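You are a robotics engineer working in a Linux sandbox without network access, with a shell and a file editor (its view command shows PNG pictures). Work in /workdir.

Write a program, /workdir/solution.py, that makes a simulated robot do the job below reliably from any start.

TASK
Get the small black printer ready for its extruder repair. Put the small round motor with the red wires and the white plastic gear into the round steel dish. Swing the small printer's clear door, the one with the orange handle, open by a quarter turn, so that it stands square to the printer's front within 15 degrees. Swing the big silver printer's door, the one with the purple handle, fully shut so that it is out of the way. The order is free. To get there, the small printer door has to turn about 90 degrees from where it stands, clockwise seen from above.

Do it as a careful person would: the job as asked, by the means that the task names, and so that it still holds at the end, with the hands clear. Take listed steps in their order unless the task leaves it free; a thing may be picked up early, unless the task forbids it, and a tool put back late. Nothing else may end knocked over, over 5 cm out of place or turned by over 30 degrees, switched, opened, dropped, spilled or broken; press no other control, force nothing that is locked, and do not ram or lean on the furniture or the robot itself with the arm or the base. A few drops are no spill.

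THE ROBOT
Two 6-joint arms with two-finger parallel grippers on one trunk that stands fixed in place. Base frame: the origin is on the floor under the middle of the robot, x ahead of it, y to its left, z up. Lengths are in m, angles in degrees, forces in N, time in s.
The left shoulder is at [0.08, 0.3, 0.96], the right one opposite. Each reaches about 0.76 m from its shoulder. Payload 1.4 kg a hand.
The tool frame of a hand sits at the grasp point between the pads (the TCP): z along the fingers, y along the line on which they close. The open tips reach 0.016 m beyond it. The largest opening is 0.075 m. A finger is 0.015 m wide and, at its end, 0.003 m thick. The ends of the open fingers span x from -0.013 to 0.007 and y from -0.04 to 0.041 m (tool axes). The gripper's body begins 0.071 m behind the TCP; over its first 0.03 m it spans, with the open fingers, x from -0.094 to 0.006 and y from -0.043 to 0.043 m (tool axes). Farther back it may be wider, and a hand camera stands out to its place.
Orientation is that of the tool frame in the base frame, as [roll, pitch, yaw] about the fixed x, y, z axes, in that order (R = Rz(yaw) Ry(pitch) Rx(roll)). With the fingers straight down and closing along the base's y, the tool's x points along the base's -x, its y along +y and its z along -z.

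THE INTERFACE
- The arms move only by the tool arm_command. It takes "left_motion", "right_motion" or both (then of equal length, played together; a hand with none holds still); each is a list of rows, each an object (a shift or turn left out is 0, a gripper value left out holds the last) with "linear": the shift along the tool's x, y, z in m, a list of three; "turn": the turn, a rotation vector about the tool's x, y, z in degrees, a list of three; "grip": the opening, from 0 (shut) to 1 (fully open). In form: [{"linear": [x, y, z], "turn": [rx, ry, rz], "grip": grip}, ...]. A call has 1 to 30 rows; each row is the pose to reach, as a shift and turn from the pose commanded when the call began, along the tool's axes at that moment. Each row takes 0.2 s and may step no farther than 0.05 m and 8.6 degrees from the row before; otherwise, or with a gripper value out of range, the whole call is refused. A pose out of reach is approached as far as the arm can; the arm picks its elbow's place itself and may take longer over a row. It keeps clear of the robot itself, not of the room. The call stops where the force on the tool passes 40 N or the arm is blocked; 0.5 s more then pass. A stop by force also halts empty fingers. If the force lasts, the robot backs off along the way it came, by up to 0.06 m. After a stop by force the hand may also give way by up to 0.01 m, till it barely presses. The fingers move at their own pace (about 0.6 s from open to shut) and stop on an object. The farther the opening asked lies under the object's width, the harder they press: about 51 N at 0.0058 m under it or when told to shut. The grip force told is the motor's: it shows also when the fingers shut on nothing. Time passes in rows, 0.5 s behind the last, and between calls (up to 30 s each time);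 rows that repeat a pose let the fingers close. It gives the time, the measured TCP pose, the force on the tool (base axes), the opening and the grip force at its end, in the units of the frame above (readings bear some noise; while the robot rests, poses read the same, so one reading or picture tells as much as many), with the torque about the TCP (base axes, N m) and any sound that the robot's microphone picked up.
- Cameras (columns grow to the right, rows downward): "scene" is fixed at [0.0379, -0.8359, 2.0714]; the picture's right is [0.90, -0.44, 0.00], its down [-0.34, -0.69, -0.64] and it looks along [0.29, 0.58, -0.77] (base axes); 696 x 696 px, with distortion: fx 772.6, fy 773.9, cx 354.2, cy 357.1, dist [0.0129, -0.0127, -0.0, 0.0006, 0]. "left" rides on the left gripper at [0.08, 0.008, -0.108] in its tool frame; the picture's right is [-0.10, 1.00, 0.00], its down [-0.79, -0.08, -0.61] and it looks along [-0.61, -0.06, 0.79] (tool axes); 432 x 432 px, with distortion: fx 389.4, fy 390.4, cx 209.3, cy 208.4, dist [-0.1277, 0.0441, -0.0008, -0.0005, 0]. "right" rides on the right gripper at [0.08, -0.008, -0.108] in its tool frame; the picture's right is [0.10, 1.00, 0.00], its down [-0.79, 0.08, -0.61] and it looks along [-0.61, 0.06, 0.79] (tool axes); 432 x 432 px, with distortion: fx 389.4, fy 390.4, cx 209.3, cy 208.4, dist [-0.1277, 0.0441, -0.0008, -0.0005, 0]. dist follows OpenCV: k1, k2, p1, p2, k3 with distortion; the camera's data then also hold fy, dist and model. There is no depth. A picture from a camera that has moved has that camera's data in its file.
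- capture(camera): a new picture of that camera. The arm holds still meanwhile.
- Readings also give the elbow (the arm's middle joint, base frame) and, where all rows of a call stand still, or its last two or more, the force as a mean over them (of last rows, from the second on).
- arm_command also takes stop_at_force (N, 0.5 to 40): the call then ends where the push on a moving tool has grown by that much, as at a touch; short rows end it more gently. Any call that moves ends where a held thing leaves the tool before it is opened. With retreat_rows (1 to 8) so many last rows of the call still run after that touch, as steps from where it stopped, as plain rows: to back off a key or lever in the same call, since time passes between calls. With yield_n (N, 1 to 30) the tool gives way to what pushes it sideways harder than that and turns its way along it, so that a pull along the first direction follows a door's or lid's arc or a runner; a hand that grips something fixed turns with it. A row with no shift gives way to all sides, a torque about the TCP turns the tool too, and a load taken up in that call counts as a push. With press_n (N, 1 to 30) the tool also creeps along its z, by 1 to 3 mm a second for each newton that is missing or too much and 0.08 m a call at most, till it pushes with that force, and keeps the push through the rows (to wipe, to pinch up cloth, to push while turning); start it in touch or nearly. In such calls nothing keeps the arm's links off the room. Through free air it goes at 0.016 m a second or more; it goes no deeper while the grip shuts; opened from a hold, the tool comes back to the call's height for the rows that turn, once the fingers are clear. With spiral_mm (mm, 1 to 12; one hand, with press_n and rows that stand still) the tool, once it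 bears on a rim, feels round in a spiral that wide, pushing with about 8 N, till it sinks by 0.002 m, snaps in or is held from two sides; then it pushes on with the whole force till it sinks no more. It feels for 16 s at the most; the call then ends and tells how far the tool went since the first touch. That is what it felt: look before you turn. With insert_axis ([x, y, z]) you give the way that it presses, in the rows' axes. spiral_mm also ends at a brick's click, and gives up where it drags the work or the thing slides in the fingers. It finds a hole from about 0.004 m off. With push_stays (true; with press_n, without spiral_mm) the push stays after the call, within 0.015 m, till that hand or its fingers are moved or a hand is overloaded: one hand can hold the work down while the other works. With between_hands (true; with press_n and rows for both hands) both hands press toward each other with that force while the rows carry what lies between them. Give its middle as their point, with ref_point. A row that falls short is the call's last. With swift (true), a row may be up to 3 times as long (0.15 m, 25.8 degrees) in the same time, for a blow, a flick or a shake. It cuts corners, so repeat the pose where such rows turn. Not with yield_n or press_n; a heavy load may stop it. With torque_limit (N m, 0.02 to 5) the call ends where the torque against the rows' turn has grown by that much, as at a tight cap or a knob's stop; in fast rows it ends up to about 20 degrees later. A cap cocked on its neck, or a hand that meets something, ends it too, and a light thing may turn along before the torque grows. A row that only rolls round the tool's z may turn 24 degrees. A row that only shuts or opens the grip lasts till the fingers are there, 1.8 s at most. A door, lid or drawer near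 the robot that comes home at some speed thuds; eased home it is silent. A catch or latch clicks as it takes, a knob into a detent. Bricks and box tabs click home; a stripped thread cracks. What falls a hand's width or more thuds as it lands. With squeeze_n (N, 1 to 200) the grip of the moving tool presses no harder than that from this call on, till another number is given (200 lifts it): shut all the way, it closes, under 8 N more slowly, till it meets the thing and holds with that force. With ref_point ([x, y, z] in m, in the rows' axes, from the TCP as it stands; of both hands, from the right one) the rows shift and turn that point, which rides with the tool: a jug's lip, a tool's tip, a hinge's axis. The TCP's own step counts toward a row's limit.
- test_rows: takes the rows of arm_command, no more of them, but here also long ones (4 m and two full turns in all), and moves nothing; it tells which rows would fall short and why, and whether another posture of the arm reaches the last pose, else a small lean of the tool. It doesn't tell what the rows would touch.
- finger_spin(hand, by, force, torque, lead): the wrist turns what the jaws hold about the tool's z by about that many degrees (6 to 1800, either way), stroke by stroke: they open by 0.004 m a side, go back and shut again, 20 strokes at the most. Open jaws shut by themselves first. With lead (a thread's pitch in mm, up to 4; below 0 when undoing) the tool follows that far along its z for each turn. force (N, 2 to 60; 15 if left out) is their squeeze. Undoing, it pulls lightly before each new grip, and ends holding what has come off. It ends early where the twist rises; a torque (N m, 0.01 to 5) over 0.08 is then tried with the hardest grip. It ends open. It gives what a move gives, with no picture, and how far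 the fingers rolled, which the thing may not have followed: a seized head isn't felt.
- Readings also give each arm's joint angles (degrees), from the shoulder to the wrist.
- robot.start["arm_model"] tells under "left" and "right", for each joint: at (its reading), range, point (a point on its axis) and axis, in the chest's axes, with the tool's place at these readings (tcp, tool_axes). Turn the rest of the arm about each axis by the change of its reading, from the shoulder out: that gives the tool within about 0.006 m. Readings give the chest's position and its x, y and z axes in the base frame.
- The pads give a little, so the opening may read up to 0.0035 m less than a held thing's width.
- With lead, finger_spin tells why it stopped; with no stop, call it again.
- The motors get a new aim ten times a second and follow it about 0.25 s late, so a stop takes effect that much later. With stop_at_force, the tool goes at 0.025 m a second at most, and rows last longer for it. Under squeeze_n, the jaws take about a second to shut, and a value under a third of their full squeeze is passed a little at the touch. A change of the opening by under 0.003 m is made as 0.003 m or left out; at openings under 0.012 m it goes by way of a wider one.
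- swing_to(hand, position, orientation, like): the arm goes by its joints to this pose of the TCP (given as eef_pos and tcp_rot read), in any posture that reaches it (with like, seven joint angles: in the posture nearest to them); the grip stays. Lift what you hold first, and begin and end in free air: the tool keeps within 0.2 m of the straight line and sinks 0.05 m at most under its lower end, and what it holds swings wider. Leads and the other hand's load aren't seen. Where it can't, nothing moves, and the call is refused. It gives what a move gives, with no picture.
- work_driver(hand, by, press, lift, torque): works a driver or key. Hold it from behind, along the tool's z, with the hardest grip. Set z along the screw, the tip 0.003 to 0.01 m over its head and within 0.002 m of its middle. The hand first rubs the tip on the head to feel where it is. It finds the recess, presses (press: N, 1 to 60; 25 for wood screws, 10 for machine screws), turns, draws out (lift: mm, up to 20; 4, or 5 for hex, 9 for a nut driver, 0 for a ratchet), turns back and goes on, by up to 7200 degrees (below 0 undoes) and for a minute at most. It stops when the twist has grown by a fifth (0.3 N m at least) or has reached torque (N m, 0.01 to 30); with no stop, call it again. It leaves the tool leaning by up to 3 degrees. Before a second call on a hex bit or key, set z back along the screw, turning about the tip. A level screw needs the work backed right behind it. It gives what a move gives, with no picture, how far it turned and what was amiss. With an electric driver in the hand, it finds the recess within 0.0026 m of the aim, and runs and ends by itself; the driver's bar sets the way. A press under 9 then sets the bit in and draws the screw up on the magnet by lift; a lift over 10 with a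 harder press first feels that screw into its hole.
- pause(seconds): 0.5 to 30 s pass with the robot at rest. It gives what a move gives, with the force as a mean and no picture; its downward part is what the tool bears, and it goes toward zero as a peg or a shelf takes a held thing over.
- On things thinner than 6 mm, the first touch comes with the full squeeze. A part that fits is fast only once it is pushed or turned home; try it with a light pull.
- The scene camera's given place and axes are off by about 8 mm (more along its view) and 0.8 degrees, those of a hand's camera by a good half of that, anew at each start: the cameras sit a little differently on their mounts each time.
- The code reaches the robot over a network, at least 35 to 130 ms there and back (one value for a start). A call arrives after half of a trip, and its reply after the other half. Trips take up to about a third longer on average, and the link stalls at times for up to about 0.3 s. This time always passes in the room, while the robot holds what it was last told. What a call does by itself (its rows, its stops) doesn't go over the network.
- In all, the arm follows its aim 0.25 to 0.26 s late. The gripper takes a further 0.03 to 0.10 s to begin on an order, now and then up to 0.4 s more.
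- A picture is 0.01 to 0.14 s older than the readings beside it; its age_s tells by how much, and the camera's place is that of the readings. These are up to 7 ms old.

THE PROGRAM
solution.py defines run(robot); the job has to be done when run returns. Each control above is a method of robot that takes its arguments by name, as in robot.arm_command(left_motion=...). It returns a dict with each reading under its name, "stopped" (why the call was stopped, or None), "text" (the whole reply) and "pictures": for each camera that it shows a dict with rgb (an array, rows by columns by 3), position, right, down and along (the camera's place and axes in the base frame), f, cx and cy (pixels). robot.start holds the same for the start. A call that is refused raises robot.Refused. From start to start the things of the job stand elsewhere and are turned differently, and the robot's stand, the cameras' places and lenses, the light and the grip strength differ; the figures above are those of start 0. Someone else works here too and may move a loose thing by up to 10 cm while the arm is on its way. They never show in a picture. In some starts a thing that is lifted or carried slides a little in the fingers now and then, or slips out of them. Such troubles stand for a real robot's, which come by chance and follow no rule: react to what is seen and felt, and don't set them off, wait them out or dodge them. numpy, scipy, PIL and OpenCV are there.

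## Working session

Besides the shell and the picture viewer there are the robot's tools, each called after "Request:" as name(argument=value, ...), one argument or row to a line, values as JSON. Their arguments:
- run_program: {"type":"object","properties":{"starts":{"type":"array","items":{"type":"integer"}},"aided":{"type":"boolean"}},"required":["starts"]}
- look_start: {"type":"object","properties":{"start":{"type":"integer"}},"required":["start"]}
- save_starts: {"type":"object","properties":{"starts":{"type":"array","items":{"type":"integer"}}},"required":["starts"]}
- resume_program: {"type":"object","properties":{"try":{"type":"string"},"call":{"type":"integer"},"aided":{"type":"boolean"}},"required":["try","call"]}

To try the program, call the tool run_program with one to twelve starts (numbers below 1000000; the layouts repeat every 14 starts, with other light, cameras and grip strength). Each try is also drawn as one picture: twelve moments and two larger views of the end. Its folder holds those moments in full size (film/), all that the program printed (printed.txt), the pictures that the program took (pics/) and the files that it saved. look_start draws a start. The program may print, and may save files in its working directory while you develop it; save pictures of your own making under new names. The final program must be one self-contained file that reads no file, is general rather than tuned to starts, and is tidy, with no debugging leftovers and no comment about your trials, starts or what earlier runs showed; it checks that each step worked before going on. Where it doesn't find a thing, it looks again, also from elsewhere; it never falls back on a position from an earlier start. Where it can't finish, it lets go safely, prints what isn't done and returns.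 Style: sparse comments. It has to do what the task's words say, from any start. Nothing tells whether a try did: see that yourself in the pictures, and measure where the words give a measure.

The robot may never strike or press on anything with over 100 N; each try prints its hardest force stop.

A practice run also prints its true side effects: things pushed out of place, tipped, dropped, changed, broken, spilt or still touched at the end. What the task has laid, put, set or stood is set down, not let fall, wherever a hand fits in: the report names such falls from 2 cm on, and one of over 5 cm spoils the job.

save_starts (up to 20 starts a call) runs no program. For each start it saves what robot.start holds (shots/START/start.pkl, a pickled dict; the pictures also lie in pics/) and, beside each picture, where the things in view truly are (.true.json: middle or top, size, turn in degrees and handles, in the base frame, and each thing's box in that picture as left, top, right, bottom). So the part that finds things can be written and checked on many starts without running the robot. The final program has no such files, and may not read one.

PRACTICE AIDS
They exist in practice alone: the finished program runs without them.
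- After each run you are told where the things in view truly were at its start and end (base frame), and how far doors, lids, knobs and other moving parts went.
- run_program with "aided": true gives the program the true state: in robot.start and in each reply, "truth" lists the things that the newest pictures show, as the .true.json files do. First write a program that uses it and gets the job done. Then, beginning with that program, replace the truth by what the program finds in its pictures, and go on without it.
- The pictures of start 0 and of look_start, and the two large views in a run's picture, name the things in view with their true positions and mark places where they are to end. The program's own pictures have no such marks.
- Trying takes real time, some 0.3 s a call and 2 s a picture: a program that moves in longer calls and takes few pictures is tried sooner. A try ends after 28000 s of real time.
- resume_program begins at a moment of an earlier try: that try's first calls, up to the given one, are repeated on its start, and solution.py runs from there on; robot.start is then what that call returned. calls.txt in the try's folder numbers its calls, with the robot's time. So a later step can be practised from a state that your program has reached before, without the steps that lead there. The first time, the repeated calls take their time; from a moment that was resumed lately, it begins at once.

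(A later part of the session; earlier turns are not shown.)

```bash
cd /workdir && cat dev/p1_core.py dev/p3_arm.py
```

```text
from collections import namedtuple
from itertools import product

import cv2
import numpy as np
from scipy.ndimage import gaussian_filter, map_coordinates
from scipy.optimize import least_squares, minimize
from scipy.spatial.transform import Rotation

UP = np.array([0.0, 0.0, 1.0])
JOINTS = [0, 1, 3, 4, 5, 6]
FULL_GAP = 0.075
TIP = 0.0165
# Edges of one shut finger in the tool frame: its inner face, then its outer side.
FINGER_FACE = np.array([[11.5, 0, -62], [4.7, 0, 15.5], [-7.3, 0, 18.2], [-39.5, 0, -27.2]]) / 1000
FINGER_BACK = np.array([[7.7, 0.8, 11.8], [7.7, 6.3, -15.5], [7.7, 15.7, -37.6]]) / 1000


def unit(v):
    return v / np.linalg.norm(v, axis=-1, keepdims=True)


def spin(degrees):
    return Rotation.from_euler("z", degrees, degrees=True).as_matrix()


def turn(vector):
    return Rotation.from_rotvec(vector, degrees=True).as_matrix()


def heading(v):
    return np.degrees(np.arctan2(v[1], v[0]))


def wrap(degrees):
    return (degrees + 180) % 360 - 180


def aim(yaw, down):
    """Tool axes with the fingers at that heading, dipped by `down`, closing level."""
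    return Rotation.from_euler("ZY", [yaw, down + 90], degrees=True).as_matrix()


def resample(corners, step):
    along = np.r_[0, np.cumsum(np.linalg.norm(np.diff(corners, axis=0), axis=1))]
    at = np.linspace(0, along[-1], int(np.ceil(along[-1] / step)) + 1)
    return np.stack([np.interp(at, along, c) for c in np.transpose(corners)], axis=1)


def sample(image, uv, outside=0.0):
    return map_coordinates(image, [uv[..., 1], uv[..., 0]], order=1, cval=outside)


def climb(score, start, steps, rounds=200):
    """Local maximum of score; steps give the scale of each parameter."""
    start, steps = np.array(start, float), np.array(steps, float)
    simplex = np.vstack([np.zeros(len(start)), np.eye(len(start))])
    found = minimize(lambda x: -score(start + x * steps), simplex[0], method="Nelder-Mead",
                     options={"initial_simplex": simplex, "xatol": 0.03, "fatol": 1e-4, "maxfev": rounds})
    return start + found.x * steps, -found.fun


class Reading:
    def __init__(self, reply, hand):
        self.p = np.array(reply[hand + "_eef_pos"], float)
        self.R = Rotation.from_euler("xyz", reply[hand + "_tcp_rot"], degrees=True).as_matrix()
        self.q = np.array(reply[hand + "_joint angles"], float)[JOINTS]
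        self.gap = reply[hand + "_finger_gap"]


class Body:
    """Geometry of one arm, with the joint and camera errors that its pictures reveal."""

    def __init__(self, start, hand):
        model = start["arm_model"][hand]
        axes, origin = np.array(start["chest axes"]).T, np.array(start["chest position"])
        self.rest = np.array(model["at"])[JOINTS]
        self.points = np.array(model["point"])[JOINTS] @ axes.T + origin
        self.axes = unit(np.array(model["axis"])[JOINTS] @ axes.T)
        self.limits = np.array(model["range"], float)[JOINTS].T
        self.tcp, self.tool = axes @ model["tcp"] + origin, axes @ np.array(model["tool_axes"]).T
        self.offsets = np.zeros(6)
        self.mount = np.zeros(3)

    def chain(self, q):
        R, t = np.eye(3), np.zeros(3)
        for point, step in zip(self.points, turn(self.axes * (q - self.rest)[:, None])):
            R, t = R @ step, t + R @ (point - step @ point)
        return R, t

    def error(self, q, offsets=None):
        """Rigid motion from the pose that is read to the real one."""
        R0, t0 = self.chain(q)
        R1, t1 = self.chain(q + (self.offsets if offsets is None else offsets))
        return R1 @ R0.T, t1 - R1 @ R0.T @ t0

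    def real(self, reading, offsets=None):
        R, t = self.error(reading.q, offsets)
        return R @ reading.p + t, R @ reading.R

    def bearing(self, p):
        return heading(p - self.points[0])

    def solve(self, p, R):
        """Joint readings for a real pose, and by how much the arm falls short of it."""
        def miss(q):
            A, t = self.chain(q + self.offsets)
            return np.r_[A @ self.tcp + t - p, 0.2 * Rotation.from_matrix(A @ self.tool @ R.T).as_rotvec()]

        guess = np.r_[self.bearing(p), 30, 90, 30, 90, 0]
        fit = least_squares(miss, guess, bounds=self.limits + [[2], [-2]], x_scale=50, gtol=1e-9, max_nfev=30)
        return fit.x, np.linalg.norm(fit.fun)

    def as_read(self, p, R):
        A, t = self.error(self.solve(p, R)[0])
        return A.T @ (p - t), A.T @ R

    def calibrate(self, views):
        """Fits the errors and returns the room's points that the views share."""
        pairs = [(i, j, *match(views[i], views[j])) for i in range(len(views)) for j in range(i)]
        pairs = [p for p in pairs if len(p[2]) >= 10]
        self.fit_mount([v for v in views if v.reading.gap > FULL_GAP - 0.002])
        if pairs:
            self.fit_offsets(views, pairs)
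        for view in views:
            view.place()
        return np.vstack([np.zeros((0, 3))] + [meet(views[i], views[j], a, b) for i, j, a, b in pairs])

    def fit_mount(self, views):
        """The fingers' outline is the only edge that stays put in all pictures."""
        edges = 0
        for view in views:
            grey = np.log(gaussian_filter(view.rgb.mean(axis=2), 0.7) + 10)
            edges = edges + np.sqrt(np.hypot(*np.gradient(grey)))
        half = np.vstack([resample(FINGER_FACE[1:], 0.0025), resample(FINGER_BACK, 0.002)])
        half[:, 1] += FULL_GAP / 2
        outline, view = np.vstack([half, half * [1, -1, 1]]), views[0]

        def score(image, shift):
            return sample(image, view.pixel((outline - view.eye - shift) @ view.tilt)).mean(axis=-1)

        grid = np.mgrid[-15:16:1.5, -15:16:1.5, -18:19:1.5].reshape(3, -1).T / 1000
        ridges = gaussian_filter(edges, 2) - gaussian_filter(edges, 8)
        rough = grid[np.argmax(score(ridges, grid[:, None]))]
        edges = gaussian_filter(edges, 1)
        self.mount = climb(lambda shift: score(edges, shift), rough, [0.001] * 3)[0]

    def fit_offsets(self, views, pairs):
        """Joint offsets that make the sight lines to matched features meet."""
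        first, second = (np.concatenate([np.full(len(p[2]), p[k]) for p in pairs]) for k in (0, 1))
        rays_a, rays_b = (np.vstack([p[k] for p in pairs]) for k in (2, 3))
        share = np.concatenate([np.full(len(p[2]), min(1, np.sqrt(40 / len(p[2])))) for p in pairs])
        spread = np.r_[0.4, 0.5, 0.7, 3, 3, 3, np.full(3 * len(views), 0.15)]

        def misses(x):
            poses = [self.real(v.reading, x[:6]) for v in views]
            eyes = np.array([p + R @ (v.eye + self.mount) for v, (p, R) in zip(views, poses)])
            axes = turn(x[6:].reshape(-1, 3)) @ np.array([R @ v.tilt for v, (_, R) in zip(views, poses)])
            a = np.einsum("nij,nj->ni", axes[first], rays_a)
            b = np.einsum("nij,nj->ni", axes[second], rays_b)
            base = eyes[second] - eyes[first]
            across_a, across_b = np.cross(base, a), np.cross(base, b)
            return views[0].f * (across_a * b).sum(1) / np.sqrt((across_a ** 2 + across_b ** 2).sum(1))

        x = np.zeros(len(spread))
        for scale in (8, 4, 2, 1, 0.7, 0.7):
            weight = share / np.sqrt(1 + (misses(x) / scale) ** 2) / max(1, scale)
            x = least_squares(lambda x: np.r_[weight * misses(x), x / spread], x, max_nfev=3).x
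        self.offsets = x[:6]


def match(a, b):
    """Sight lines, in each camera's axes, of the features that two views share."""
    (rays_a, marks_a), (rays_b, marks_b) = a.features(), b.features()
    none = np.zeros((0, 3)), np.zeros((0, 3))
    if min(len(rays_a), len(rays_b)) < 10 or np.linalg.norm(a.c - b.c) < 0.03:
        return none
    found = [(m.queryIdx, m.trainIdx) for m, n in cv2.BFMatcher().knnMatch(marks_a, marks_b, k=2)
             if m.distance < 0.75 * n.distance]
    if len(found) < 10:
        return none
    rays_a, rays_b = rays_a[[i for i, _ in found]], rays_b[[j for _, j in found]]
    normal = unit(np.cross(b.c - a.c, rays_a @ a.R.T))
    keep = np.abs((normal * (rays_b @ b.R.T)).sum(1)) < 0.06
    rays_a, rays_b = rays_a[keep], rays_b[keep]
    if len(rays_a) < 10:
        return none
    inliers = cv2.findEssentialMat(rays_a[:, :2] / rays_a[:, 2:], rays_b[:, :2] / rays_b[:, 2:],
                                   np.eye(3), cv2.RANSAC, 0.999, 1 / a.f)[1]
    return none if inliers is None else (rays_a[inliers.ravel() > 0], rays_b[inliers.ravel() > 0])


def meet(a, b, rays_a, rays_b):
    rays_a, rays_b = rays_a @ a.R.T, rays_b @ b.R.T
    normal = np.cross(rays_a, rays_b)
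    far = (np.cross(b.c - a.c, rays_b) * normal).sum(axis=1) / ((normal ** 2).sum(axis=1) + 1e-9)
    return (a.c + far[:, None] * rays_a)[np.linalg.norm(normal, axis=1) > 0.12]


class View:
    """A picture of a hand camera, placed in the base frame."""

    def __init__(self, picture, reading, body):
        self.rgb = np.asarray(picture["rgb"])[..., :3].astype(np.float32)
        self.reading, self.body, self.cache = reading, body, {}
        self.f = picture["f"]
        self.scale = np.array([self.f, picture.get("fy", self.f)])
        self.centre = np.array([picture["cx"], picture["cy"]])
        self.dist = np.array(picture.get("dist", np.zeros(5)), float)
        axes = np.array([picture["right"], picture["down"], picture["along"]]).T
        self.tilt = Rotation.from_matrix(reading.R.T @ axes).as_matrix()
        self.eye = reading.R.T @ (np.array(picture["position"]) - reading.p)
        self.place()

    def place(self):
        p, R = self.body.real(self.reading)
        self.c, self.R = p + R @ (self.eye + self.body.mount), R @ self.tilt
        self.clear = self.free_of_hand()

    def pixel(self, points):
        k1, k2, p1, p2, k3 = self.dist
        xy = np.clip(points[..., :2] / np.maximum(points[..., 2:], 1e-3), -1.2, 1.2)
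        x, y = xy[..., 0], xy[..., 1]
        r = x * x + y * y
        bend = np.stack([2 * p1 * x * y + p2 * (r + 2 * x * x), p1 * (r + 2 * y * y) + 2 * p2 * x * y], -1)
        return (xy * (1 + r * (k1 + r * (k2 + r * k3)))[..., None] + bend) * self.scale + self.centre

    def project(self, points):
        return self.pixel((points - self.c) @ self.R)

    def sight(self, uv):
        K = np.array([[self.scale[0], 0, self.centre[0]], [0, self.scale[1], self.centre[1]], [0, 0, 1]])
        xy = cv2.undistortPoints(np.array(uv, float).reshape(-1, 1, 2), K, self.dist).reshape(-1, 2)
        return unit(np.c_[xy, np.ones(len(xy))])

    def free_of_hand(self):
        hand = np.zeros(self.rgb.shape[:2], np.uint8)
        finger = np.vstack([FINGER_FACE, FINGER_BACK, [[0.01, 0.032, -0.066], [-0.07, 0.03, -0.066]]])
        finger[:, 1] += self.reading.gap / 2
        palm = np.array([[x, y, -0.062] for x in (0.004, -0.09) for y in (-0.055, 0.055)])
        for part in (finger, finger * [1, -1, 1], palm):
            uv = self.pixel((part - self.eye - self.body.mount) @ self.tilt)
            cv2.fillConvexPoly(hand, cv2.convexHull(np.round(uv).astype(np.int32)), 1)
        return 1 - cv2.dilate(hand, np.ones((5, 5))).astype(np.float32)

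    def features(self):
        if "features" not in self.cache:
            grey = (255 * (self.rgb.mean(axis=2) / 255) ** 0.6).astype(np.uint8)
            room = cv2.erode(self.clear, np.ones((11, 11))).astype(np.uint8)
            grey, room = (cv2.resize(a, None, fx=2, fy=2) for a in (grey, room))
            points, marks = cv2.SIFT_create(1500, contrastThreshold=0.015).detectAndCompute(grey, room)
            uv = np.array([p.pt for p in points]).reshape(-1, 2) / 2 - 0.375
            self.cache["features"] = (self.sight(uv) if len(uv) else uv), marks
        return self.cache["features"]


class Setback(Exception):
    """A step did not go as planned."""


def persist(failure, tries, step, *arguments):
    """Repeats a step until it tells that its goal is met; else prints what isn't done."""
    reason = "it did not hold"
    for _ in range(tries):
        try:
            if step(*arguments):
                return True
        except Setback as setback:
            reason = setback
            log('SETBACK', setback)
    print(f"Not done: {failure} ({reason}).")
    return False


class Arm:
    """Moves one hand between real poses, given as a place, a heading and a dip."""

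    def __init__(self, robot, hand):
        self.robot, self.hand, self.body = robot, hand, Body(robot.start, hand)
        self.now = Reading(robot.start, hand)
        self.sent = self.now.p, self.now.R
        self.yaw, self.down = heading(-self.now.R[:, 0]), 90
        self.lag, self.clicked = np.zeros(3), False

    @property
    def place(self):
        return self.body.real(self.now)[0]

    def rows(self, poses):
        p0, R0 = self.sent
        return [{"linear": (R0.T @ (p - p0)).tolist(),
                 "turn": Rotation.from_matrix(R0.T @ R).as_rotvec(degrees=True).tolist()} for p, R in poses]

    def play(self, poses, gap=None, **options):
        for first in range(0, len(poses), 30):
            part = poses[first:first + 30]
            rows = [row if gap is None else dict(row, grip=min(1.0, gap / FULL_GAP)) for row in self.rows(part)]
            try:
                reply = self.robot.arm_command(**{self.hand + "_motion": rows}, **options)
            except self.robot.Refused as refusal:
                raise Setback(f"a move of the {self.hand} arm was refused: {refusal}")
            self.now, self.sent = Reading(reply, self.hand), part[-1]
            self.clicked |= "click" in reply["text"]
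            if reply["stopped"]:
                self.sent, self.lag = (self.now.p, self.now.R), np.zeros(3)
                raise Setback(f"the {self.hand} arm was stopped: {reply['stopped']}")

    def glide(self, p1, R1, gap=None, step=0.04):
        p0, R0 = self.sent
        twist = Rotation.from_matrix(R0.T @ R1).as_rotvec(degrees=True)
        count = int(max(np.linalg.norm(p1 - p0) / step, np.linalg.norm(twist) / 7)) + 1
        self.play([(p0 + (p1 - p0) * k, R0 @ turn(twist * k)) for k in np.arange(1, count + 1) / count], gap)

    def move(self, place, yaw=None, down=None, gap=None, step=0.04, exact=False):
        """With `exact`, it makes up for what friction and sag took from the move before."""
        yaw, down = self.yaw if yaw is None else yaw, self.down if down is None else down
        place, trim = np.array(place, float), self.lag * exact
        if abs(yaw - self.yaw) > 120:
            self.move((self.place + place) / 2, (self.yaw + yaw) / 2, (self.down + down) / 2, gap, step)
        p, R = self.body.as_read(place, aim(yaw, down))
        self.yaw, self.down = yaw, down
        self.glide(p + trim, R, gap, step)
        self.lag = np.clip(place + trim - self.place, -0.012, 0.012)
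        return np.linalg.norm(place - self.place)

    def follow(self, places, yaws):
        self.yaw = yaws[-1]
        self.play([self.body.as_read(place, aim(yaw, self.down)) for place, yaw in zip(places, yaws)])

    def relax(self):
        self.glide(self.now.p, self.now.R)
        self.lag = np.zeros(3)

    def reaches(self, places, yaw, down):
        R = aim(yaw, down)
        if any(self.body.solve(p, R)[1] > 0.001 for p in places):
            return False
        rows = self.rows([self.body.as_read(p, R) for p in places])
        return "fall short" not in self.robot.test_rows(**{self.hand + "_motion": rows})["text"]

    def grip(self, gap, **options):
        self.play([self.sent] * 2, gap, **options)
        return self.now.gap

    def look(self):
        return View(self.robot.capture(camera=self.hand)["pictures"][self.hand], self.now, self.body)

    def look_from(self, pose):
        self.move(*pose)
        return self.look()
```

```bash
cd /workdir && cat dev/p5_doors.py dev/p6_run.py
```

```text
# hinge: its place from the handle's bar, in the handle's axes; approach: the tool's heading at the handle.
Door = namedtuple("Door", "name shape colour hinge approach opening looks")

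SMALL_DOOR = Door("small printer's door", handle_shape("orange", 0.088, 0.03, 0.013, 0.0045), "orange",
                  np.array([-0.025, -0.213, 0]), -5, 0.03,
                  [((0.42, 0.26, 1.02), 5, 45), ((0.48, 0.18, 0.98), 15, 30), ((0.45, 0.35, 1.05), -8, 40),
                   ((0.40, 0.20, 1.00), -10, 35), ((0.40, 0.30, 1.00), 25, 35)])
BIG_DOOR = Door("big printer's door", handle_shape("purple", 0.11, 0.03, 0.013, 0.0055), "purple",
                np.array([-0.062, 0.318, 0]), 25, 0.038,
                [((0.30, -0.33, 0.98), 10, 50), ((0.28, -0.42, 1.08), 10, 50), ((0.28, -0.52, 1.00), 15, 42),
                 ((0.26, -0.62, 1.04), 18, 40), ((0.30, -0.25, 1.00), 20, 40), ((0.26, -0.55, 1.00), -10, 40)])
# Where a handle lies in the tool frame when the camera sees all of it from close by.
IN_SIGHT = np.array([-0.05, 0, 0.11])


def search_handle(door, view, near=None):
    """Tries the handle's bar on the pixels of its colour, at a range of distances, facing the camera's side."""
    uv = np.argwhere((evidence(view, door.colour, 1) * view.clear)[::3, ::3] > 0.6)[:, ::-1] * 3
    rays = view.sight(uv[::len(uv) // 1000 + 1]) @ view.R.T if len(uv) else np.zeros((0, 3))
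    layers = [view.c + far * rays for far in np.geomspace(0.16, 0.65, 24)]
    layers = [places if near is None else places[np.linalg.norm(places - near, axis=1) < 0.06] for places in layers]
    found = []
    for side in (-85, -45, 45, 85):
        rough = []
        for places in filter(len, layers):
            middle = places.mean(axis=0)
            R = spin(heading(view.c - middle) + side)
            scores = door.shape.score(view, middle, R, 0.004, places - middle)
            rough.append(Sighting(places[scores.argmax()], R, scores.max()))
        if rough:
            found.append(fine_fit(door.shape, [view], best_of(rough), 0.04))
    # Seen end-on, the bow is a mere line that fits at any distance.
    best = best_of(s for s in found if 15 < abs(wrap(s.yaw - heading(view.c - s.place))) < 120)
    log('handle', best, [(round(s.yaw), round(float(s.score), 2)) for s in found])
    return best if best and best.score > (0.6 if near is None else 0.45) else None


class Swing:
    """Finds a door's handle and leads it round the hinge."""

    def __init__(self, arm, door):
        self.arm, self.door, self.radius = arm, door, np.linalg.norm(door.hinge)
        self.seen = self.origin = self.home = None

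    def find(self):
        """Looks for the handle; once the door may have swung out, from farther back."""
        arm, views = self.arm, []
        looks = [((x if self.origin is None else min(x, 0.3), y, z), yaw, down)
                 for (x, y, z), yaw, down in self.door.looks]
        arm.grip(FULL_GAP)
        if not arm.body.offsets.any():
            views = [arm.look_from(pose) for pose in looks[:4]]
            arm.body.calibrate(views)
            log('calib', arm.body.offsets, arm.body.mount * 1000)
        found = [search_handle(self.door, view) for view in views]
        for pose in looks[len(views):]:
            if any(s and s.score > 0.7 for s in found):
                break
            found.append(search_handle(self.door, arm.look_from(pose)))
        self.seen = best_of(found)
        if not self.seen:
            raise Setback(f"the handle of the {self.door.name} is not to be seen")

    def stance(self):
        """Heading and dip from which the hand sees the bow from its side and reaches it, if possible with ease."""
        yaws = sorted(np.arange(-60, 36, 5), key=lambda yaw: abs(yaw - self.door.approach + 1))
        yaws = [yaw for yaw in yaws if abs(wrap(self.seen.yaw + 180 - yaw)) > 38][:4]
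        for spare, yaw, down in product((0.012, 0, -0.015, -0.04), yaws, (10, 5, 0, -5, -10)):
            R = aim(yaw, down)
            if self.arm.reaches([self.seen.place - R @ IN_SIGHT, self.seen.place + spare * R[:, 2]], yaw, down):
                log('stance', spare, yaw, down)
                return yaw, down
        self.seen = None
        raise Setback(f"the {self.door.name} is out of reach")

    def inspect(self):
        """Brings the hand in front of the handle and measures it from there."""
        if not self.seen:
            self.find()
        for _ in range(3):
            near = self.seen
            yaw, down = self.stance()
            self.arm.move(near.place - aim(yaw, down) @ IN_SIGHT, yaw, down, self.door.opening)
            view = self.arm.look()
            self.seen = search_handle(self.door, view, near.place) or search_handle(self.door, view)
            if not self.seen:
                break
            if np.linalg.norm(self.seen.place - near.place) < 0.015:
                return self.seen.place
        raise Setback(f"the handle of the {self.door.name} is not where it was")

    def angle(self, a, b):
        """The turn that takes the handle from one place to the other."""
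        return 2 * np.degrees(np.arcsin(min(1, level_distance(a, b) / (2 * self.radius))))

    def turn_by(self, goal, stride):
        """Turns the door clockwise, `stride` degrees at a time, until its goal or its catch."""
        arm = self.arm
        arm.clicked = False
        if self.origin is None:
            self.origin = self.seen.place
        try:
            for back in (0.055, 0.025, 0.002):
                arm.move(self.seen.place - back * aim(arm.yaw, arm.down)[:, 2], step=0.015, exact=back < 0.05)
            arm.grip(0, squeeze_n=200)
            self.lead(goal, stride)
        finally:
            self.home = Sighting(arm.place, self.seen.R) if arm.clicked else None
            persist(f"the {self.door.name} is not let go", 3, self.release)

    def release(self):
        arm = self.arm
        arm.relax()
        arm.grip(self.door.opening)
        arm.move(arm.place - 0.05 * aim(arm.yaw, arm.down)[:, 2], step=0.015)
        return True

    def lead(self, goal, stride):
        """Follows the arc, refitting the hinge on the way; where the door resists, the push grows in small steps."""
        arm, sense = self.arm, np.sign(goal)
        start, yaw, facing = arm.place, arm.yaw, self.seen.yaw
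        track, hinge = [], start + spin(facing) @ self.door.hinge
        asked, turned, resists = 0, 0, False

        def fit(x):
            radii = level_distance(np.array(track), start + spin(facing + x[0]) @ self.door.hinge)
            return -(((radii - self.radius) / 0.003) ** 2).sum() - (x[0] / 6) ** 2

        while turned < abs(goal) - 1.5:
            if not 0.006 < arm.now.gap < 0.016:
                raise Setback(f"the fingers are not on the handle of the {self.door.name}")
            latched = self.door is BIG_DOOR and arm.clicked
            if latched and resists:
                return
            if np.radians(asked - turned) * self.radius > 0.055:
                raise Setback(f"the {self.door.name} is stuck")
            step = 0.007 / np.radians(self.radius) if resists or latched else stride
            step = min(step, abs(goal) - turned, 5 + turned)
            angles = sense * np.linspace(asked, asked + step, 5 + int(step / 3))[1:]
            arm.follow([hinge + spin(-a) @ (start - hinge) for a in angles], yaw - 0.35 * angles)
            resists = self.angle(start, arm.place) - turned < 0.8 * step
            asked, turned = asked + step, self.angle(start, arm.place)
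            track.append(arm.place)
            skew = climb(fit, [0], [2])[0][0]
            hinge = start + spin(facing + skew) @ self.door.hinge
            self.seen = Sighting(arm.place, spin(facing + skew - sense * turned))
            log(f'asked {asked:.1f} turned {turned:.1f} skew {skew:.1f}')

    def open_square(self):
        """Tells whether the door stands a quarter turn from where it was; if not, turns it there."""
        place = self.inspect()
        missing = 90 if self.origin is None else 90 - self.angle(self.origin, place)
        log('missing', missing)
        if abs(missing) < 6:
            return True
        self.turn_by(missing, 15)

    def shut(self):
        """Tells whether the door has stayed where its catch took it; if not, leads it there."""
        place = self.inspect()
        log('rebound', self.home and (place - self.home.place) @ self.home.R[:, 0] * 1000)
        if self.home and (place - self.home.place) @ self.home.R[:, 0] < 0.012:
            return True
        self.turn_by(170, 2)


def withdraw(arm, place, down):
    arm.move(place, 0, down)
    return True


def run(robot):
    left, right = Arm(robot, "left"), Arm(robot, "right")
    mover = Mover(left)

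    def stow(part):
        done = persist(f"the {part.name} is not seen to lie in the dish", 10, mover.stow, part)
        persist(f"the {part.name} is not put back", 2, mover.put_back)
        return done

    motor_stowed = stow(THE_MOTOR)
    stow(THE_GEAR)
    if motor_stowed:
        mover.doubt(THE_MOTOR)
        stow(THE_MOTOR)

    persist("the small printer's door does not stand square", 6, Swing(left, SMALL_DOOR).open_square)
    persist("the left hand is not clear", 2, withdraw, left, (0.31, 0.34, 1.0), 60)
    persist("the right hand is not raised", 2, withdraw, right, (0.32, -0.3, 0.95), 70)
    persist("the big printer's door is not shut", 5, Swing(right, BIG_DOOR).shut)
    persist("the right hand is not clear", 2, withdraw, right, (0.35, -0.3, 1.0), 60)
```

```bash
cd /workdir && cat dev/p2_vision.py dev/p4_bench.py
```

```text
def evidence(view, kind, blur):
    """How strongly each pixel shows brightness or one of the colours."""
    key = kind, round(2 * blur) / 2
    if kind not in view.cache:
        r, g, b = np.moveaxis(cv2.GaussianBlur(view.rgb, (0, 0), 0.5), 2, 0)
        if kind == "light":
            view.cache[kind] = np.sqrt((r + g + b) / 3 + 5) / 4
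        elif kind == "edge":
            view.cache[kind] = 2 * np.tanh(6 * np.hypot(*np.gradient(evidence(view, "light", 0.5))))
        elif kind == "red":
            view.cache[kind] = np.clip(5 * (r - g - 0.5 * np.abs(g - b)) / (r + 25) - 0.3, 0, 1.5)
        elif kind == "blue":
            view.cache[kind] = np.clip(4 * np.minimum(b - r, 3 * (g - r)) / (b + 25) - 0.7, 0, 1.5)
        elif kind == "orange":
            view.cache[kind] = np.clip(3 * np.minimum(r - b, 3 * (r - g)) / (r + 120), 0, 1.5)
        else:
            view.cache[kind] = np.clip(4 * np.minimum(b - g, 6 * (r - g) + 0.3 * b) / (b + 60), 0, 1.5)
    if key not in view.cache:
        view.cache[key] = gaussian_filter(view.cache[kind], max(key[1], 0.3))
    return view.cache[key]


def circle(radius, height=0.0, count=36):
    angles = np.linspace(0, 2 * np.pi, count, endpoint=False)
    return np.c_[radius * np.cos(angles), radius * np.sin(angles), np.full(count, height)]


def border(points, kind, weight, depth=(0, 0, 0)):
    """The closed edge of a plate; depth is half of the plate's thickness."""
    n = len(points)
    along = np.roll(points, -1, axis=0) - np.roll(points, 1, axis=0)
    return (points, along, points - points.mean(axis=0), np.tile(depth, (n, 1)),
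            np.zeros(n), np.full(n, kind), np.full(n, weight / n))


def tube(corners, radius, kind, weight, step=0.003):
    line = resample(np.array(corners, float), step)
    along, n = np.gradient(line, axis=0), 2 * len(line)
    return (np.vstack([line, line]), np.vstack([along, -along]), np.zeros((n, 3)), np.zeros((n, 3)),
            np.full(n, radius), np.full(n, kind), np.full(n, weight / n))


def seam(radius, height, step=0.006):
    ring = circle(radius, height, 60)
    return tube(np.vstack([ring, ring[:1]]), 0.0003, "edge", 1, step)


class Shape:
    """Edges of a rigid thing; each is brighter or more coloured on its inner side."""

    def __init__(self, *strands):
        self.points, along, self.outward, self.depth, self.radius, self.kind, weight = (
            np.concatenate(column) for column in zip(*strands))
        self.along, self.weight = unit(along), weight / weight.sum()
        self.kinds = {kind: self.kind == kind for kind in np.unique(self.kind)}

    def score(self, view, place, R, width, shifts=np.zeros((1, 3))):
        """Mean contrast across the edges that are in view, for each shift of the place."""
        pixel = np.linalg.norm(place - view.c) / view.f
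        width = max(width, 1.3 * pixel)
        normal = np.cross(self.along, unit(self.points + (place - view.c) @ R))
        length = np.linalg.norm(normal, axis=1)
        out = (normal * self.outward).sum(axis=1) / length
        normal /= np.where(out < 0, -length, length)[:, None]
        reach = self.radius + np.abs((normal * self.depth).sum(axis=1))
        inner, outer = (view.project((self.points + normal * k[:, None]) @ R.T + place + shifts[:, None])
                        for k in (reach - np.minimum(width, reach + np.abs(out)), reach + width))
        seen = sample(view.clear, inner) * sample(view.clear, outer) * self.weight
        contrast = np.zeros(seen.shape)
        for kind, part in self.kinds.items():
            image = evidence(view, kind, 0.45 * width / pixel)
            contrast[:, part] = sample(image, inner[:, part]) - sample(image, outer[:, part])
        # A tube seen end-on proves nothing either way.
        proof = 0.35 + np.where(self.radius > 0.001, length, 1) * (np.tanh(1.5 * contrast) - 0.35)
        return (seen * proof).sum(axis=1) / (0.7 * seen.sum(axis=1) + 0.3)


class Sighting(namedtuple("Sighting", "place R score", defaults=[0])):
    @property
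    def yaw(self):
        return heading(self.R[:, 0])


def ranked(sightings):
    return sorted(filter(None, sightings), key=lambda s: -s.score)


def best_of(sightings):
    return next(iter(ranked(sightings)), None)


def rough_fit(shape, views, guess, reach, depths=(0.0,), step=0.004):
    """Best place on a grid round the guess."""
    ticks = np.arange(-reach, reach + step / 2, step)
    shifts = np.stack(np.meshgrid(ticks, ticks, depths), -1).reshape(-1, 3)
    scores = np.mean([shape.score(view, guess.place, guess.R, 0.8 * step, shifts) for view in views], axis=0)
    return Sighting(guess.place + shifts[scores.argmax()], guess.R, scores.max())


def fine_fit(shape, views, guess, slack, widths=(0.0025, 0.0012), turns=UP[None]):
    """Refines a pose, turning it about the given axes; along the line of sight it may stray by about `slack`."""
    ray = unit(guess.place - views[-1].c)
    side = unit(np.cross(ray, UP + [0.01, 0, 0]))
    axes, x = np.array([side, np.cross(ray, side), ray]), np.zeros(3 + len(turns))

    def pose(x):
        return guess.place + x[:3] @ axes, turn(x[3:] @ turns) @ guess.R

    for width in widths:
        def score(x):
            return np.mean([shape.score(view, *pose(x), width)[0] for view in views]) - 0.01 * (x[2] / slack) ** 2
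        steps = [width, width, min(slack, 4 * width)] + [2500 * width] * len(turns)
        x, value = climb(score, x, steps, 40 * len(x))
    return Sighting(*pose(x), value)


def narrow_down(shape, views, fits, count, widths, slack, turns=UP[None]):
    """Refines ever fewer of the best fits ever more finely."""
    for width in widths:
        fits = ranked(fine_fit(shape, views, fit, slack, [width], turns) for fit in ranked(fits)[:count])
        count = count // 3
    return fits


def blobs(view, kind, radius, level, count):
    """Places on a level plane where the picture shows a patch of about that radius."""
    step = radius / 5
    ticks = np.arange(-0.45, 0.45, step)
    plane = np.stack(np.meshgrid(view.c[0] + ticks, view.c[1] + ticks, [level]), -1)[:, :, 0]
    uv = view.project(plane)
    seen = sample(view.clear, uv) * ((plane - view.c) @ view.R[:, 2] > 0.05)
    shown = sample(evidence(view, kind, 1), uv) * seen
    inner, outer = (gaussian_filter(shown, s) / (gaussian_filter(seen, s) + 0.01) for s in (3, 6))
    patch = (inner - outer) * (gaussian_filter(seen, 3) > 0.3)
    peaks = (patch == cv2.dilate(patch, np.ones((7, 7)))) & (patch > 0)
    return plane[peaks][np.argsort(-patch[peaks])[:count]]


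def cover(view, bodies):
    """The pixels that convex bodies take up."""
    mask = np.zeros(view.clear.shape, np.uint8)
    for body in bodies:
        cv2.fillConvexPoly(mask, cv2.convexHull(np.round(view.project(body)).astype(np.int32)), 1)
    return mask


def handle_shape(colour, height, leg, bend, radius):
    """An upright bow handle about its bar's middle; x points away from the door."""
    arc = circle(bend, count=16)[:5] + [-bend, height / 2 - bend, 0]
    top = np.vstack([arc, [-leg, height / 2, 0]])[:, [0, 2, 1]]
    return Shape(tube(np.vstack([(top * [1, 1, -1])[::-1], top]), radius, colour, 1))


def plate(corners, height):
    corners = np.vstack([corners, corners[:1]])
    return resample(np.c_[corners, np.full(len(corners), height)], 3)[:-1] / 1000


# The motor's origin is the middle of its back, the gear's that of its disc; z runs along their shafts.
HALF_FLANGE = np.array([[23.4, 1.5], [20.4, 5.2], [9.4, 13.3], [4.2, 15.7], [0, 16.2],
                        [-4.2, 15.7], [-9.4, 13.3], [-20.4, 5.2], [-23.4, 1.5]])
FLANGE = plate(np.vstack([HALF_FLANGE, -HALF_FLANGE]), 14) @ spin(20).T
PLUG = plate(np.array([[-47.8, 11], [-35.2, 11], [-35.2, 22.2], [-47.8, 22.2]]), 5)
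WIRES = [np.c_[wire, np.full(len(wire), 1.5)] / 1000 for wire in (
    [(-40, 10), (-36.6, 0.7), (-28.4, -9.5), (-20.2, -16.7), (-15.7, -18.3)],
    [(-20.2, -1.3), (-28.4, 10), (-34, 25.3)],
    [(13, 21.2), (12, 29.4), (7.9, 37.2), (-0.3, 42.1)])]
MOTOR_BODIES = [np.vstack([circle(0.018), circle(0.018, 0.012), FLANGE]), np.vstack([PLUG, PLUG * [1, 1, 0]]),
                np.vstack([WIRES[2], [0.002, 0.017, 0]]),
                *(wire[i:i + 2] for wire in WIRES for i in range(len(wire) - 1))]
RIM_RADIUS, RIM_HEIGHT, FLOOR_RADIUS, FLOOR_HEIGHT = 0.0555, 0.031, 0.0468, 0.009

DISH = Shape(border(circle(RIM_RADIUS, RIM_HEIGHT, 60), "light", 1),
             seam(RIM_RADIUS, RIM_HEIGHT), seam(FLOOR_RADIUS, FLOOR_HEIGHT))
MOTOR = Shape(border(FLANGE, "light", 3), border(PLUG, "light", 1),
              *(tube(wire, 0.0026, "red", len(wire) / 5) for wire in WIRES))
GEAR = Shape(border(circle(0.012), "light", 3, UP * 0.0015), tube([UP * 0.012, UP * 0.0245], 0.0031, "light", 1))
STICK = Shape(tube([UP * 0.05, UP * 0.093], 0.0125, "blue", 2), tube([UP * 0.005, UP * 0.035], 0.012, "light", 1))
# The flange's shine counts for less where the motor is tipped or lies on steel.
FALLEN_MOTOR = Shape(border(FLANGE[::2], "light", 1),
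                     tube([[-0.046, 0.0166, 0.0025], [-0.037, 0.0166, 0.0025]], 0.004, "light", 1, 0.004),
                     tube([[-0.0415, 0.013, 0.0025], [-0.0415, 0.02, 0.0025]], 0.004, "light", 1, 0.004),
                     *(tube(wire, 0.0026, "red", len(wire) / 4, 0.005) for wire in WIRES))


# A thing shows as a patch of some colour, radius and height, with its origin within `spread` of it.
# `lumps` are balls that fill it; it lies on its `hull`, in one of the attitudes `rests`.
Thing = namedtuple("Thing", "name shape sure patch spread lumps hull rests", defaults=[np.zeros((1, 3)), [np.eye(3)]])
# A held part's hull and outline in the tool frame, the fingers' gap, and the tool's pose where it took the part.
Hold = namedtuple("Hold", "part hull outline gap origin")

HEADINGS = [spin(yaw) for yaw in range(0, 360, 15)]
THE_DISH = Thing("dish", DISH, 0.36, ("light", 0.055, 0.02), 0.04, [])
THE_STICK = Thing("glue stick", STICK, 0.55, ("blue", 0.016, 0.075), 0.028, [(UP * 0.084, 0.014)])
THE_MOTOR = Thing("motor", MOTOR, 0.42, ("red", 0.035, 0), 0.032,
                  [(UP * 0.002, 0.0185), ((0.017, 0.006, 0.011), 0.006), ((-0.017, -0.006, 0.011), 0.006),
                   ((-0.0415, 0.0165, 0.01), 0.008)],
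                  np.vstack([circle(0.018), circle(0.018, 0.014), PLUG, PLUG * [1, 1, 0], UP * 0.021]), HEADINGS)
THE_GEAR = Thing("gear", GEAR, 0.7, ("light", 0.012, 0.01), 0.016, [(UP * 0, 0.012), (UP * 0.02, 0.006)],
                 np.vstack([circle(0.012, -0.0015), circle(0.012, 0.0015), circle(0.0025, 0.0245, 8)]),
                 [R @ turn([0, 112, 0]) for R in HEADINGS])
THINGS = THE_DISH, THE_STICK, THE_MOTOR, THE_GEAR
FALLEN = {"motor": THE_MOTOR._replace(shape=FALLEN_MOTOR, sure=0.37, spread=0.024,
                                      rests=Rotation.random(3000, random_state=0).as_matrix()),
          "gear": THE_GEAR._replace(sure=0.6, rests=THE_GEAR.rests + [np.eye(3)])}
SQUEEZE = {"motor": 30, "gear": 15}
# Directions in each part that the fingers should close across, longer where it matters more.
ACROSS = {"motor": np.array([10 * UP, 4 * spin(20)[:, 0]]), "gear": np.array([9 * UP])}
SURVEY = [((0.26, 0.42, 0.98), 30, 100), ((0.26, 0.38, 0.98), -20, 100), ((0.26, 0.30, 0.98), 40, 100),
          ((0.30, 0.22, 0.94), -40, 90), ((0.38, 0.14, 0.98), -5, 90), ((0.38, 0.18, 0.94), -60, 90)]
WIDER = [((0.34, 0.10, 0.94), -35, 90), ((0.36, 0.30, 0.98), 0, 90), ((0.26, 0.26, 0.94), 30, 110),
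         ((0.26, 0.38, 0.98), 60, 100), ((0.26, 0.46, 0.94), 0, 110), ((0.36, 0.42, 0.96), 20, 90)]
TRAVEL = 0.15
IN_DISH = 0.012


def hand_points(gap):
    """Points on the fingers, the gripper's body and the camera, in the tool frame."""
    finger = np.vstack([resample(FINGER_FACE, 0.005), resample(FINGER_BACK, 0.005),
                        resample(FINGER_FACE[2:] + [[0, 0.003, 0], [0, 0.012, 0]], 0.005)]) + [0, gap / 2, 0]
    body = np.mgrid[-94:7:10, -50:51:10, -66:-65].reshape(3, -1).T / 1000
    camera = np.mgrid[20:101:10, -25:26:10, -90:-89].reshape(3, -1).T / 1000
    return np.vstack([finger, finger * [1, -1, 1], body, camera])


def level_distance(a, b):
    return np.linalg.norm((a - b)[..., :2], axis=-1)


def has_tumbled(thing, seen):
    return abs(np.arccos(np.clip(seen.R[2, 2], -1, 1)) - np.arccos(thing.rests[0][2, 2])) > 0.2


def is_white_disc(view, seen):
    """A bright strip runs on past the disc's ends, and a washer or a key has no plain back."""
    def shades(points):
        return sample(evidence(view, "light", 0.5), view.project(seen.place + points))

    ray = unit(seen.place - view.c)
    ends = np.outer([-1, 1], unit(np.cross(ray, seen.R[:, 2])))
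    back = shades(np.vstack([circle(r, count=10) for r in (0.002, 0.005, 0.008)]) @ seen.R.T)
    return (shades(0.016 * ends) < 0.82 * shades(0.008 * ends)).all() and (
        ray @ seen.R[:, 2] < 0.2 or back.min() > 0.78 * back.max())


def pinch_point(part, seen):
    """Where to pinch a part, and its width there."""
    if part is THE_MOTOR:
        return seen.place + 0.007 * seen.R[:, 2], 0.0365
    return (seen.place + 0.016 * seen.R[:, 2], 0.008) if seen.R[2, 2] > 0.9 else (seen.place, 0.024)


class Bench:
    """Keeps track of the loose things on the bench."""

    def __init__(self, arm):
        self.arm, self.level = arm, None
        self.known, self.left_at = {}, {}

    def survey(self):
        views = []
        for poses in (SURVEY, WIDER):
            views += [self.arm.look_from(pose) for pose in poses]
            heights = self.arm.body.calibrate(views)[:, 2]
            heights = heights[(heights > 0.5) & (heights < 0.88)]
            log('calib', self.arm.body.offsets, self.arm.body.mount * 1000, len(heights))
            if len(heights) >= 40:
                break
        else:
            raise Setback("the bench shows too little to measure it")
        self.level = heights[np.argmax((np.abs(heights[:, None] - heights) < 0.006).sum(axis=1))]
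        dishes = ranked(self.search(THE_DISH, view, 0.03) for view in views)
        log('level', self.level, dishes)
        if dishes:
            self.level = np.median([dish.place[2] for dish in dishes])
        for thing in THINGS:
            self.known[thing.name] = best_of(self.search(thing, view) for view in views)
            log(thing.name, self.known[thing.name])

    def over(self, place, height):
        return np.r_[place[:2], self.level + height]

    def near_dish(self, place, radius=0.1):
        dish = self.known.get("dish")
        return bool(dish) and level_distance(place, dish.place) < radius

    def in_dish(self, place):
        return self.near_dish(place, FLOOR_RADIUS)

    def floor_spots(self, step):
        ticks = np.arange(-0.045, 0.046, step)
        spots = np.stack(np.meshgrid(ticks, ticks, [IN_DISH]), -1).reshape(-1, 3)
        return spots[np.hypot(*spots.T[:2]) < 0.043] + self.known["dish"].place

    def ground(self, thing, place):
        return self.level + IN_DISH * (thing.name in FALLEN and self.in_dish(place))
< truncated lines 299-369 >
...ne detail that is not the motor's."""
        dish, motor = self.known["dish"], self.known["motor"]
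        if motor:
            motor = fine_fit(FALLEN_MOTOR, views, rough_fit(FALLEN_MOTOR, views, motor, 0.006, step=0.003), 0.004)
        bodies = [body @ motor.R.T + motor.place for body in MOTOR_BODIES] if motor else []
        spots, detail = self.floor_spots(0.003) + UP * 0.008, 0
        for view in views:
            bare = view.clear * (evidence(view, "red", 1) < 0.3) * (1 - cover(view, bodies))
            for ring in (circle(FLOOR_RADIUS, FLOOR_HEIGHT), circle(RIM_RADIUS - 0.003, RIM_HEIGHT)):
                bare *= cover(view, [ring + dish.place])
            fine = np.clip(np.abs(evidence(view, "light", 1) - evidence(view, "light", 1.5)) / 0.02 - 0.5, 0, 1)
            blur = 0.009 * view.f / np.linalg.norm(view.c - dish.place)
            detail += sample(gaussian_filter(fine * cv2.erode(bare, np.ones((9, 9))), blur), view.project(spots))
        seen = Sighting(spots[detail.argmax()], np.eye(3), detail.max() / len(views))
        log('study in dish gear', [(seen, 0)])
        return seen if seen.score > 0.145 else None

    def seek_fallen(self, part, views, spot):
        thing = FALLEN[part.name]
        shape, (colour, radius, _) = thing.shape, thing.patch
        middle, step = shape.points[shape.kinds[colour]].mean(axis=0), max(0.004, radius / 4.4)
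        spots = []
        for view in views:
            near = [p for p in self.patches(thing, view) if level_distance(p, spot) < 0.12][:2]
            spots += [p for p in near if all(level_distance(p, other) > thing.spread / 2 for other in spots)]
        fits = [rough_fit(shape, views, self.lying(thing, p - R @ middle, R), thing.spread, step=step)
                for p in spots for R in thing.rests]
        turns = np.eye(3) if part is THE_MOTOR else UP[None]
        fits = narrow_down(shape, views, fits, 54, (0.6 * step, 0.0025, 0.0012), 0.02, turns)
        log('study fallen', part.name, len(spots), fits[:1])
        return best_of(s for s in fits if s.score > thing.sure)

    def place_dish(self, seen):
        """Tells whether the dish has stayed in place; if not, what lay in it has to be found anew."""
        before = self.known["dish"]
        stayed = seen and level_distance(seen.place, before.place) < 0.015
        for name in FALLEN:
            part = self.known[name]
            if part and self.in_dish(part.place):
                self.known[name] = part._replace(place=part.place + seen.place - before.place) if stayed else None
                if not stayed:
                    self.left_at[name] = (seen or before).place
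        self.known["dish"] = seen
        return stayed

    def doubt(self, part):
        if self.known[part.name]:
            self.left_at[part.name], self.known[part.name] = self.known[part.name].place, None

    def look_round(self, thing):
        self.rise()
        here = self.arm.place
        for pose in sorted(SURVEY + WIDER, key=lambda p: level_distance(p[0] + spin(p[1]) @ [0.08, 0, 0], here)):
            seen = self.search(thing, self.arm.look_from(pose))
            log('look round', thing.name, seen)
            if seen:
                return seen

    def find(self, thing):
        """Where the thing is known to be; else it is sought where it was left, then all round, then in the dish."""
        name = thing.name
        seen, spot = self.known[name], self.left_at.pop(name, None)
        if not seen and spot is not None:
            seen = self.study(thing, spot)
        seen = seen or self.look_round(thing)
        if not seen and name in FALLEN:
            seen = self.study(thing, self.find(THE_DISH).place)
        if not seen:
            raise Setback(f"the {name} is not to be seen")
        self.known[name] = seen
        return seen

    def room(self, points, part, inside=False):
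        """By how much points that come down from above miss all but the part, on their side of the dish's wall."""
        gaps = [np.ones(points.shape[:-1])]
        for thing in THINGS:
            seen = self.known[thing.name]
            if seen and thing is not part:
                for centre, radius in thing.lumps:
                    centre = seen.place + seen.R @ centre
                    gaps.append(np.maximum(level_distance(points, centre), points[..., 2] - centre[2]) - radius)
        dish = self.known["dish"]
        if dish:
            radius, height = level_distance(points, dish.place), points[..., 2] - dish.place[2]
            wall = np.interp(height, [FLOOR_HEIGHT, RIM_HEIGHT], [FLOOR_RADIUS, RIM_RADIUS - 0.002])
            gaps.append(np.maximum(wall - radius if inside else radius - RIM_RADIUS - 0.002, height - RIM_HEIGHT))
        return np.min(gaps, axis=(0, -1))


class Mover(Bench):
    """Moves the parts into the dish."""

    hold = None

    def pinch_place(self, part, seen, yaw, down):
        point = pinch_point(part, seen)[0]
        tips = max(self.ground(part, point) + 0.0035, point[2] - 0.009)
        return np.r_[point[:2], tips + 0.006 + 0.002 * (down > 90)] - aim(yaw, down) @ [-0.002, 0, TIP - 0.006]

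    def opening(self, part, seen):
        return pinch_point(part, seen)[1] + (0.012 if self.near_dish(seen.place) else 0.02)

    def grasp_cost(self, part, seen, yaw, down):
        """Low where the fingers close squarely on the part and keep clear of its neighbours."""
        R = aim(yaw, down)
        hand = hand_points(self.opening(part, seen)) @ R.T + self.pinch_place(part, seen, yaw, down)
        room = self.room(hand, part, self.in_dish(seen.place))
        return ((ACROSS[part.name] @ seen.R.T @ R[:, 1]) ** 2).sum() + (max(0, 0.015 - room) / 0.005) ** 2

    def grasp_pose(self, part, seen):
        bearing = self.arm.body.bearing(seen.place)
        choices = [(self.grasp_cost(part, seen, bearing + swing, down) + abs(down - 90) / 8 + (swing / 100) ** 2,
                    bearing + swing, down) for swing in range(-110, 111, 5) for down in (80, 90, 105, 120)]
        for _, yaw, down in sorted(choice for choice in choices if choice[0] < min(choices)[0] + 12):
            target = self.pinch_place(part, seen, yaw, down)
            if self.arm.reaches([self.over(target, TRAVEL), self.over(target, 0.09), target], yaw, down):
                log('grasp', part.name, round(_, 1), round(yaw), down)
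                return yaw, down
        raise Setback(f"the {part.name} is out of reach")

    def nudge(self, part, seen):
        """Pushes a part out from beside the dish, away from the bench's near edge."""
        arm, choices = self.arm, []
        for swing, sense, side in product(range(-100, 101, 10), (-1, 1), (-0.006, 0, 0.006)):
            yaw = arm.body.bearing(seen.place) + swing
            path = [self.pinch_place(part, seen, yaw, 90) + spin(yaw) @ [sense * along, side, 0]
                    for along in np.linspace(-0.045, 0.04, 8)]
            room = self.room(hand_points(0.008) @ aim(yaw, 90).T + np.array(path)[:, None], part)
            merit = min(room.min(), 0.004) + 0.2 * min(room[-1], 0.04) - 0.3 * abs(side)
            choices.append((merit + 0.1 * np.hypot(*path[-1][:2]), yaw, path[0], path[-1]))
        for _, yaw, start, end in sorted(choices, key=lambda choice: -choice[0])[:20]:
            if arm.reaches([self.over(start, TRAVEL), start, end], yaw, 90):
                log('nudge', round(yaw), start * 1000, end * 1000)
                arm.move(self.over(start, TRAVEL), yaw, 90, 0.008)
                for height in (0.04, 0.012, 0):
                    arm.move(start + UP * height, step=0.02, exact=height < 0.04)
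                arm.move(end, step=0.008, exact=True)
                arm.move(end + UP * 0.04, step=0.015)
                self.rise()
                arm.grip(FULL_GAP)
                return

    def approach(self, part, seen, yaw, down):
        """Comes down over a part and measures it again on the way."""
        arm, cost = self.arm, self.grasp_cost(part, seen, yaw, down)
        arm.move(self.over(self.pinch_place(part, seen, yaw, down), TRAVEL), yaw, down, self.opening(part, seen))
        for height in (0.07, 0.03):
            arm.move(self.pinch_place(part, seen, yaw, down) + UP * height, step=0.025, exact=height < 0.05)
            view = arm.look()
            now = self.recheck(part, view, seen, 0.008 if part is THE_MOTOR else 0.002)
            if not now or level_distance(now.place, seen.place) > 0.02 or (
                    self.grasp_cost(part, now, yaw, down) > 1.5 * cost + 5):
                self.known[part.name] = now or self.search(part, view)
                raise Setback(f"the {part.name} is not where it was")
            if part is THE_MOTOR:
                self.level += 0.5 * (now.place[2] - 0.001 - self.lying(part, now.place, now.R).place[2])
            seen = now
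        target = self.pinch_place(part, seen, yaw, down)
        arm.move(target + UP * 0.012, step=0.012, exact=True)
        if arm.move(target, step=0.012, exact=True) > 0.003:
            arm.move(target, exact=True)
        log('miss', (arm.place - target) * 1000)
        return seen

    def pick(self, part):
        arm, seen = self.arm, self.find(part)
        yaw, down = self.grasp_pose(part, seen)
        self.rise()
        self.doubt(part)
        if self.near_dish(seen.place) and not self.in_dish(seen.place) and not has_tumbled(part, seen) and (
                self.grasp_cost(part, seen, yaw, down) > 12):
            self.nudge(part, seen)
            raise Setback(f"the {part.name} lies too near the dish")
        seen = self.approach(part, seen, yaw, down)
        (point, width), R = pinch_point(part, seen), aim(yaw, down)
        try:
            gap = arm.grip(0, squeeze_n=SQUEEZE[part.name])
            if gap < 0.002 or abs(gap - width - 0.001) > 0.011:
                raise Setback(f"the fingers missed the {part.name}")
        except Setback:
            arm.grip(self.opening(part, seen))
            raise
        centred = seen.place - R[:, 1] * ((point - arm.place) @ R[:, 1])
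        hull, outline = ((points @ seen.R.T + centred - arm.place) @ R for points in (part.hull, part.shape.points))
        self.hold = Hold(part, hull, np.vstack([hull, outline]), gap, (arm.place, yaw, down))

    def set_down_poses(self, attitudes):
        """Tool poses that lay the held part on the dish's floor, the roomiest and flattest first."""
        hold, motor = self.hold, self.known["motor"]
        spots, hand = self.floor_spots(0.003), hand_points(hold.gap + 0.012)
        choices = []
        for yaw, down in attitudes:
            R = aim(yaw, down)
            height = -min((hold.hull @ R[2]).min(), (hand @ R[2]).min())
            places = spots + UP * height
            outline = hold.outline @ R.T + places[:, None]
            merit = self.room(np.hstack([outline, hand @ R.T + places[:, None]]), hold.part, True)
            if motor:
                wires = np.vstack(WIRES) @ motor.R.T + motor.place
                merit += 0.3 * np.minimum(level_distance(outline[:, ::4, None], wires).min(axis=(1, 2)), 0.006)
            merit -= height + (hold.hull @ R[2]).mean()
            merit -= 0.00002 * abs(yaw - self.arm.yaw) + 0.0002 * abs(down - hold.origin[2])
            choices.append((merit.max(), (places[merit.argmax()], yaw, down)))
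        log('spots', [(round(c[0] * 1000), round(c[1][1]), c[1][2]) for c in choices])
        return [pose for _, pose in sorted(choices, key=lambda choice: -choice[0])]

    def carry(self, place, yaw, down):
        """Takes the held part to above a pose, as low as the things on the way allow."""
        arm, points = self.arm, np.vstack([self.hold.hull, hand_points(self.hold.gap)])
        way = np.linspace([*arm.place[:2], self.level, arm.yaw, arm.down], [*place[:2], self.level, yaw, down], 12)
        swept = np.vstack([points @ aim(*pose[3:]).T + pose[:3] for pose in way])
        height = RIM_HEIGHT + 0.011 + self.level - swept[:, 2].min()
        while height < TRAVEL and self.room(swept + UP * height, self.hold.part) < 0.007:
            height += 0.004
        if arm.place[2] < self.level + height - 0.008:
            arm.move(self.over(arm.place, height), step=0.015)
            if arm.place[2] < self.level + height - 0.003:
                arm.move(self.over(arm.place, height), exact=True)
            self.check_hold()
        arm.move(self.over(place, height), yaw, down, step=0.025, exact=True)
        self.check_hold()

    def check_hold(self):
        if self.arm.now.gap < 0.002:
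            raise Setback(f"the {self.hold.part.name} slipped out")

    def lower(self, place):
        for height in (0.024, 0.01, 0):
            self.arm.move(place + UP * height, step=0.012, exact=True)
        log('miss', (self.arm.place - place) * 1000)
        self.check_hold()
        self.let_go(place)

    def let_go(self, spot):
        self.left_at[self.hold.part.name], self.hold = spot, None
        self.arm.grip(self.arm.now.gap + 0.012)
        self.arm.move(self.arm.place + UP * 0.04, step=0.015)
        self.rise()
        self.arm.grip(FULL_GAP)

    def put(self):
        arm, hold = self.arm, self.hold
        for part in (THE_MOTOR, THE_GEAR):
            if part is not hold.part and part.name in self.left_at:
                self.find(part)
        dish = self.find(THE_DISH)
        bearing, down = arm.body.bearing(dish.place), hold.origin[2]
        attitudes = [(yaw, dip) for yaw in arm.yaw + np.arange(-180, 181, 20) if abs(yaw - bearing) < 105
                     for dip in (down - 30, down - 15, down, down + 15, down + 30) if 75 <= dip <= 120]
        for place, yaw, down in self.set_down_poses(attitudes):
            if arm.reaches([place + UP * 0.035, place], yaw, down):
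                break
        else:
            raise Setback("the dish is out of reach")
        self.carry(place, yaw, down)
        view = arm.look()
        seen = self.recheck(THE_DISH, view, dish, 0.008) or self.recheck(THE_DISH, view, dish, 0.004, 0.12)
        if not self.place_dish(seen):
            raise Setback("the dish is not where it was")
        self.lower(self.set_down_poses([(yaw, down)])[0][0])

    def stow(self, part):
        """Tells whether the part lies in the dish; if not, moves it there."""
        if self.level is None:
            self.survey()
        if self.hold and self.arm.grip(0) < 0.002:
            back = self.hold.origin[0] - self.arm.place
            self.let_go(self.arm.place + back * min(0.5, 0.05 / (np.linalg.norm(back) + 1e-3)))
        if not self.hold:
            seen, dish = self.find(part), self.find(THE_DISH)
            if level_distance(part.hull @ seen.R.T + seen.place, dish.place).max() < RIM_RADIUS + 0.002:
                return True
            self.pick(part)
        self.put()

    def put_back(self):
        if self.hold:
            self.carry(*self.hold.origin)
            self.lower(self.hold.origin[0])
        return True
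```

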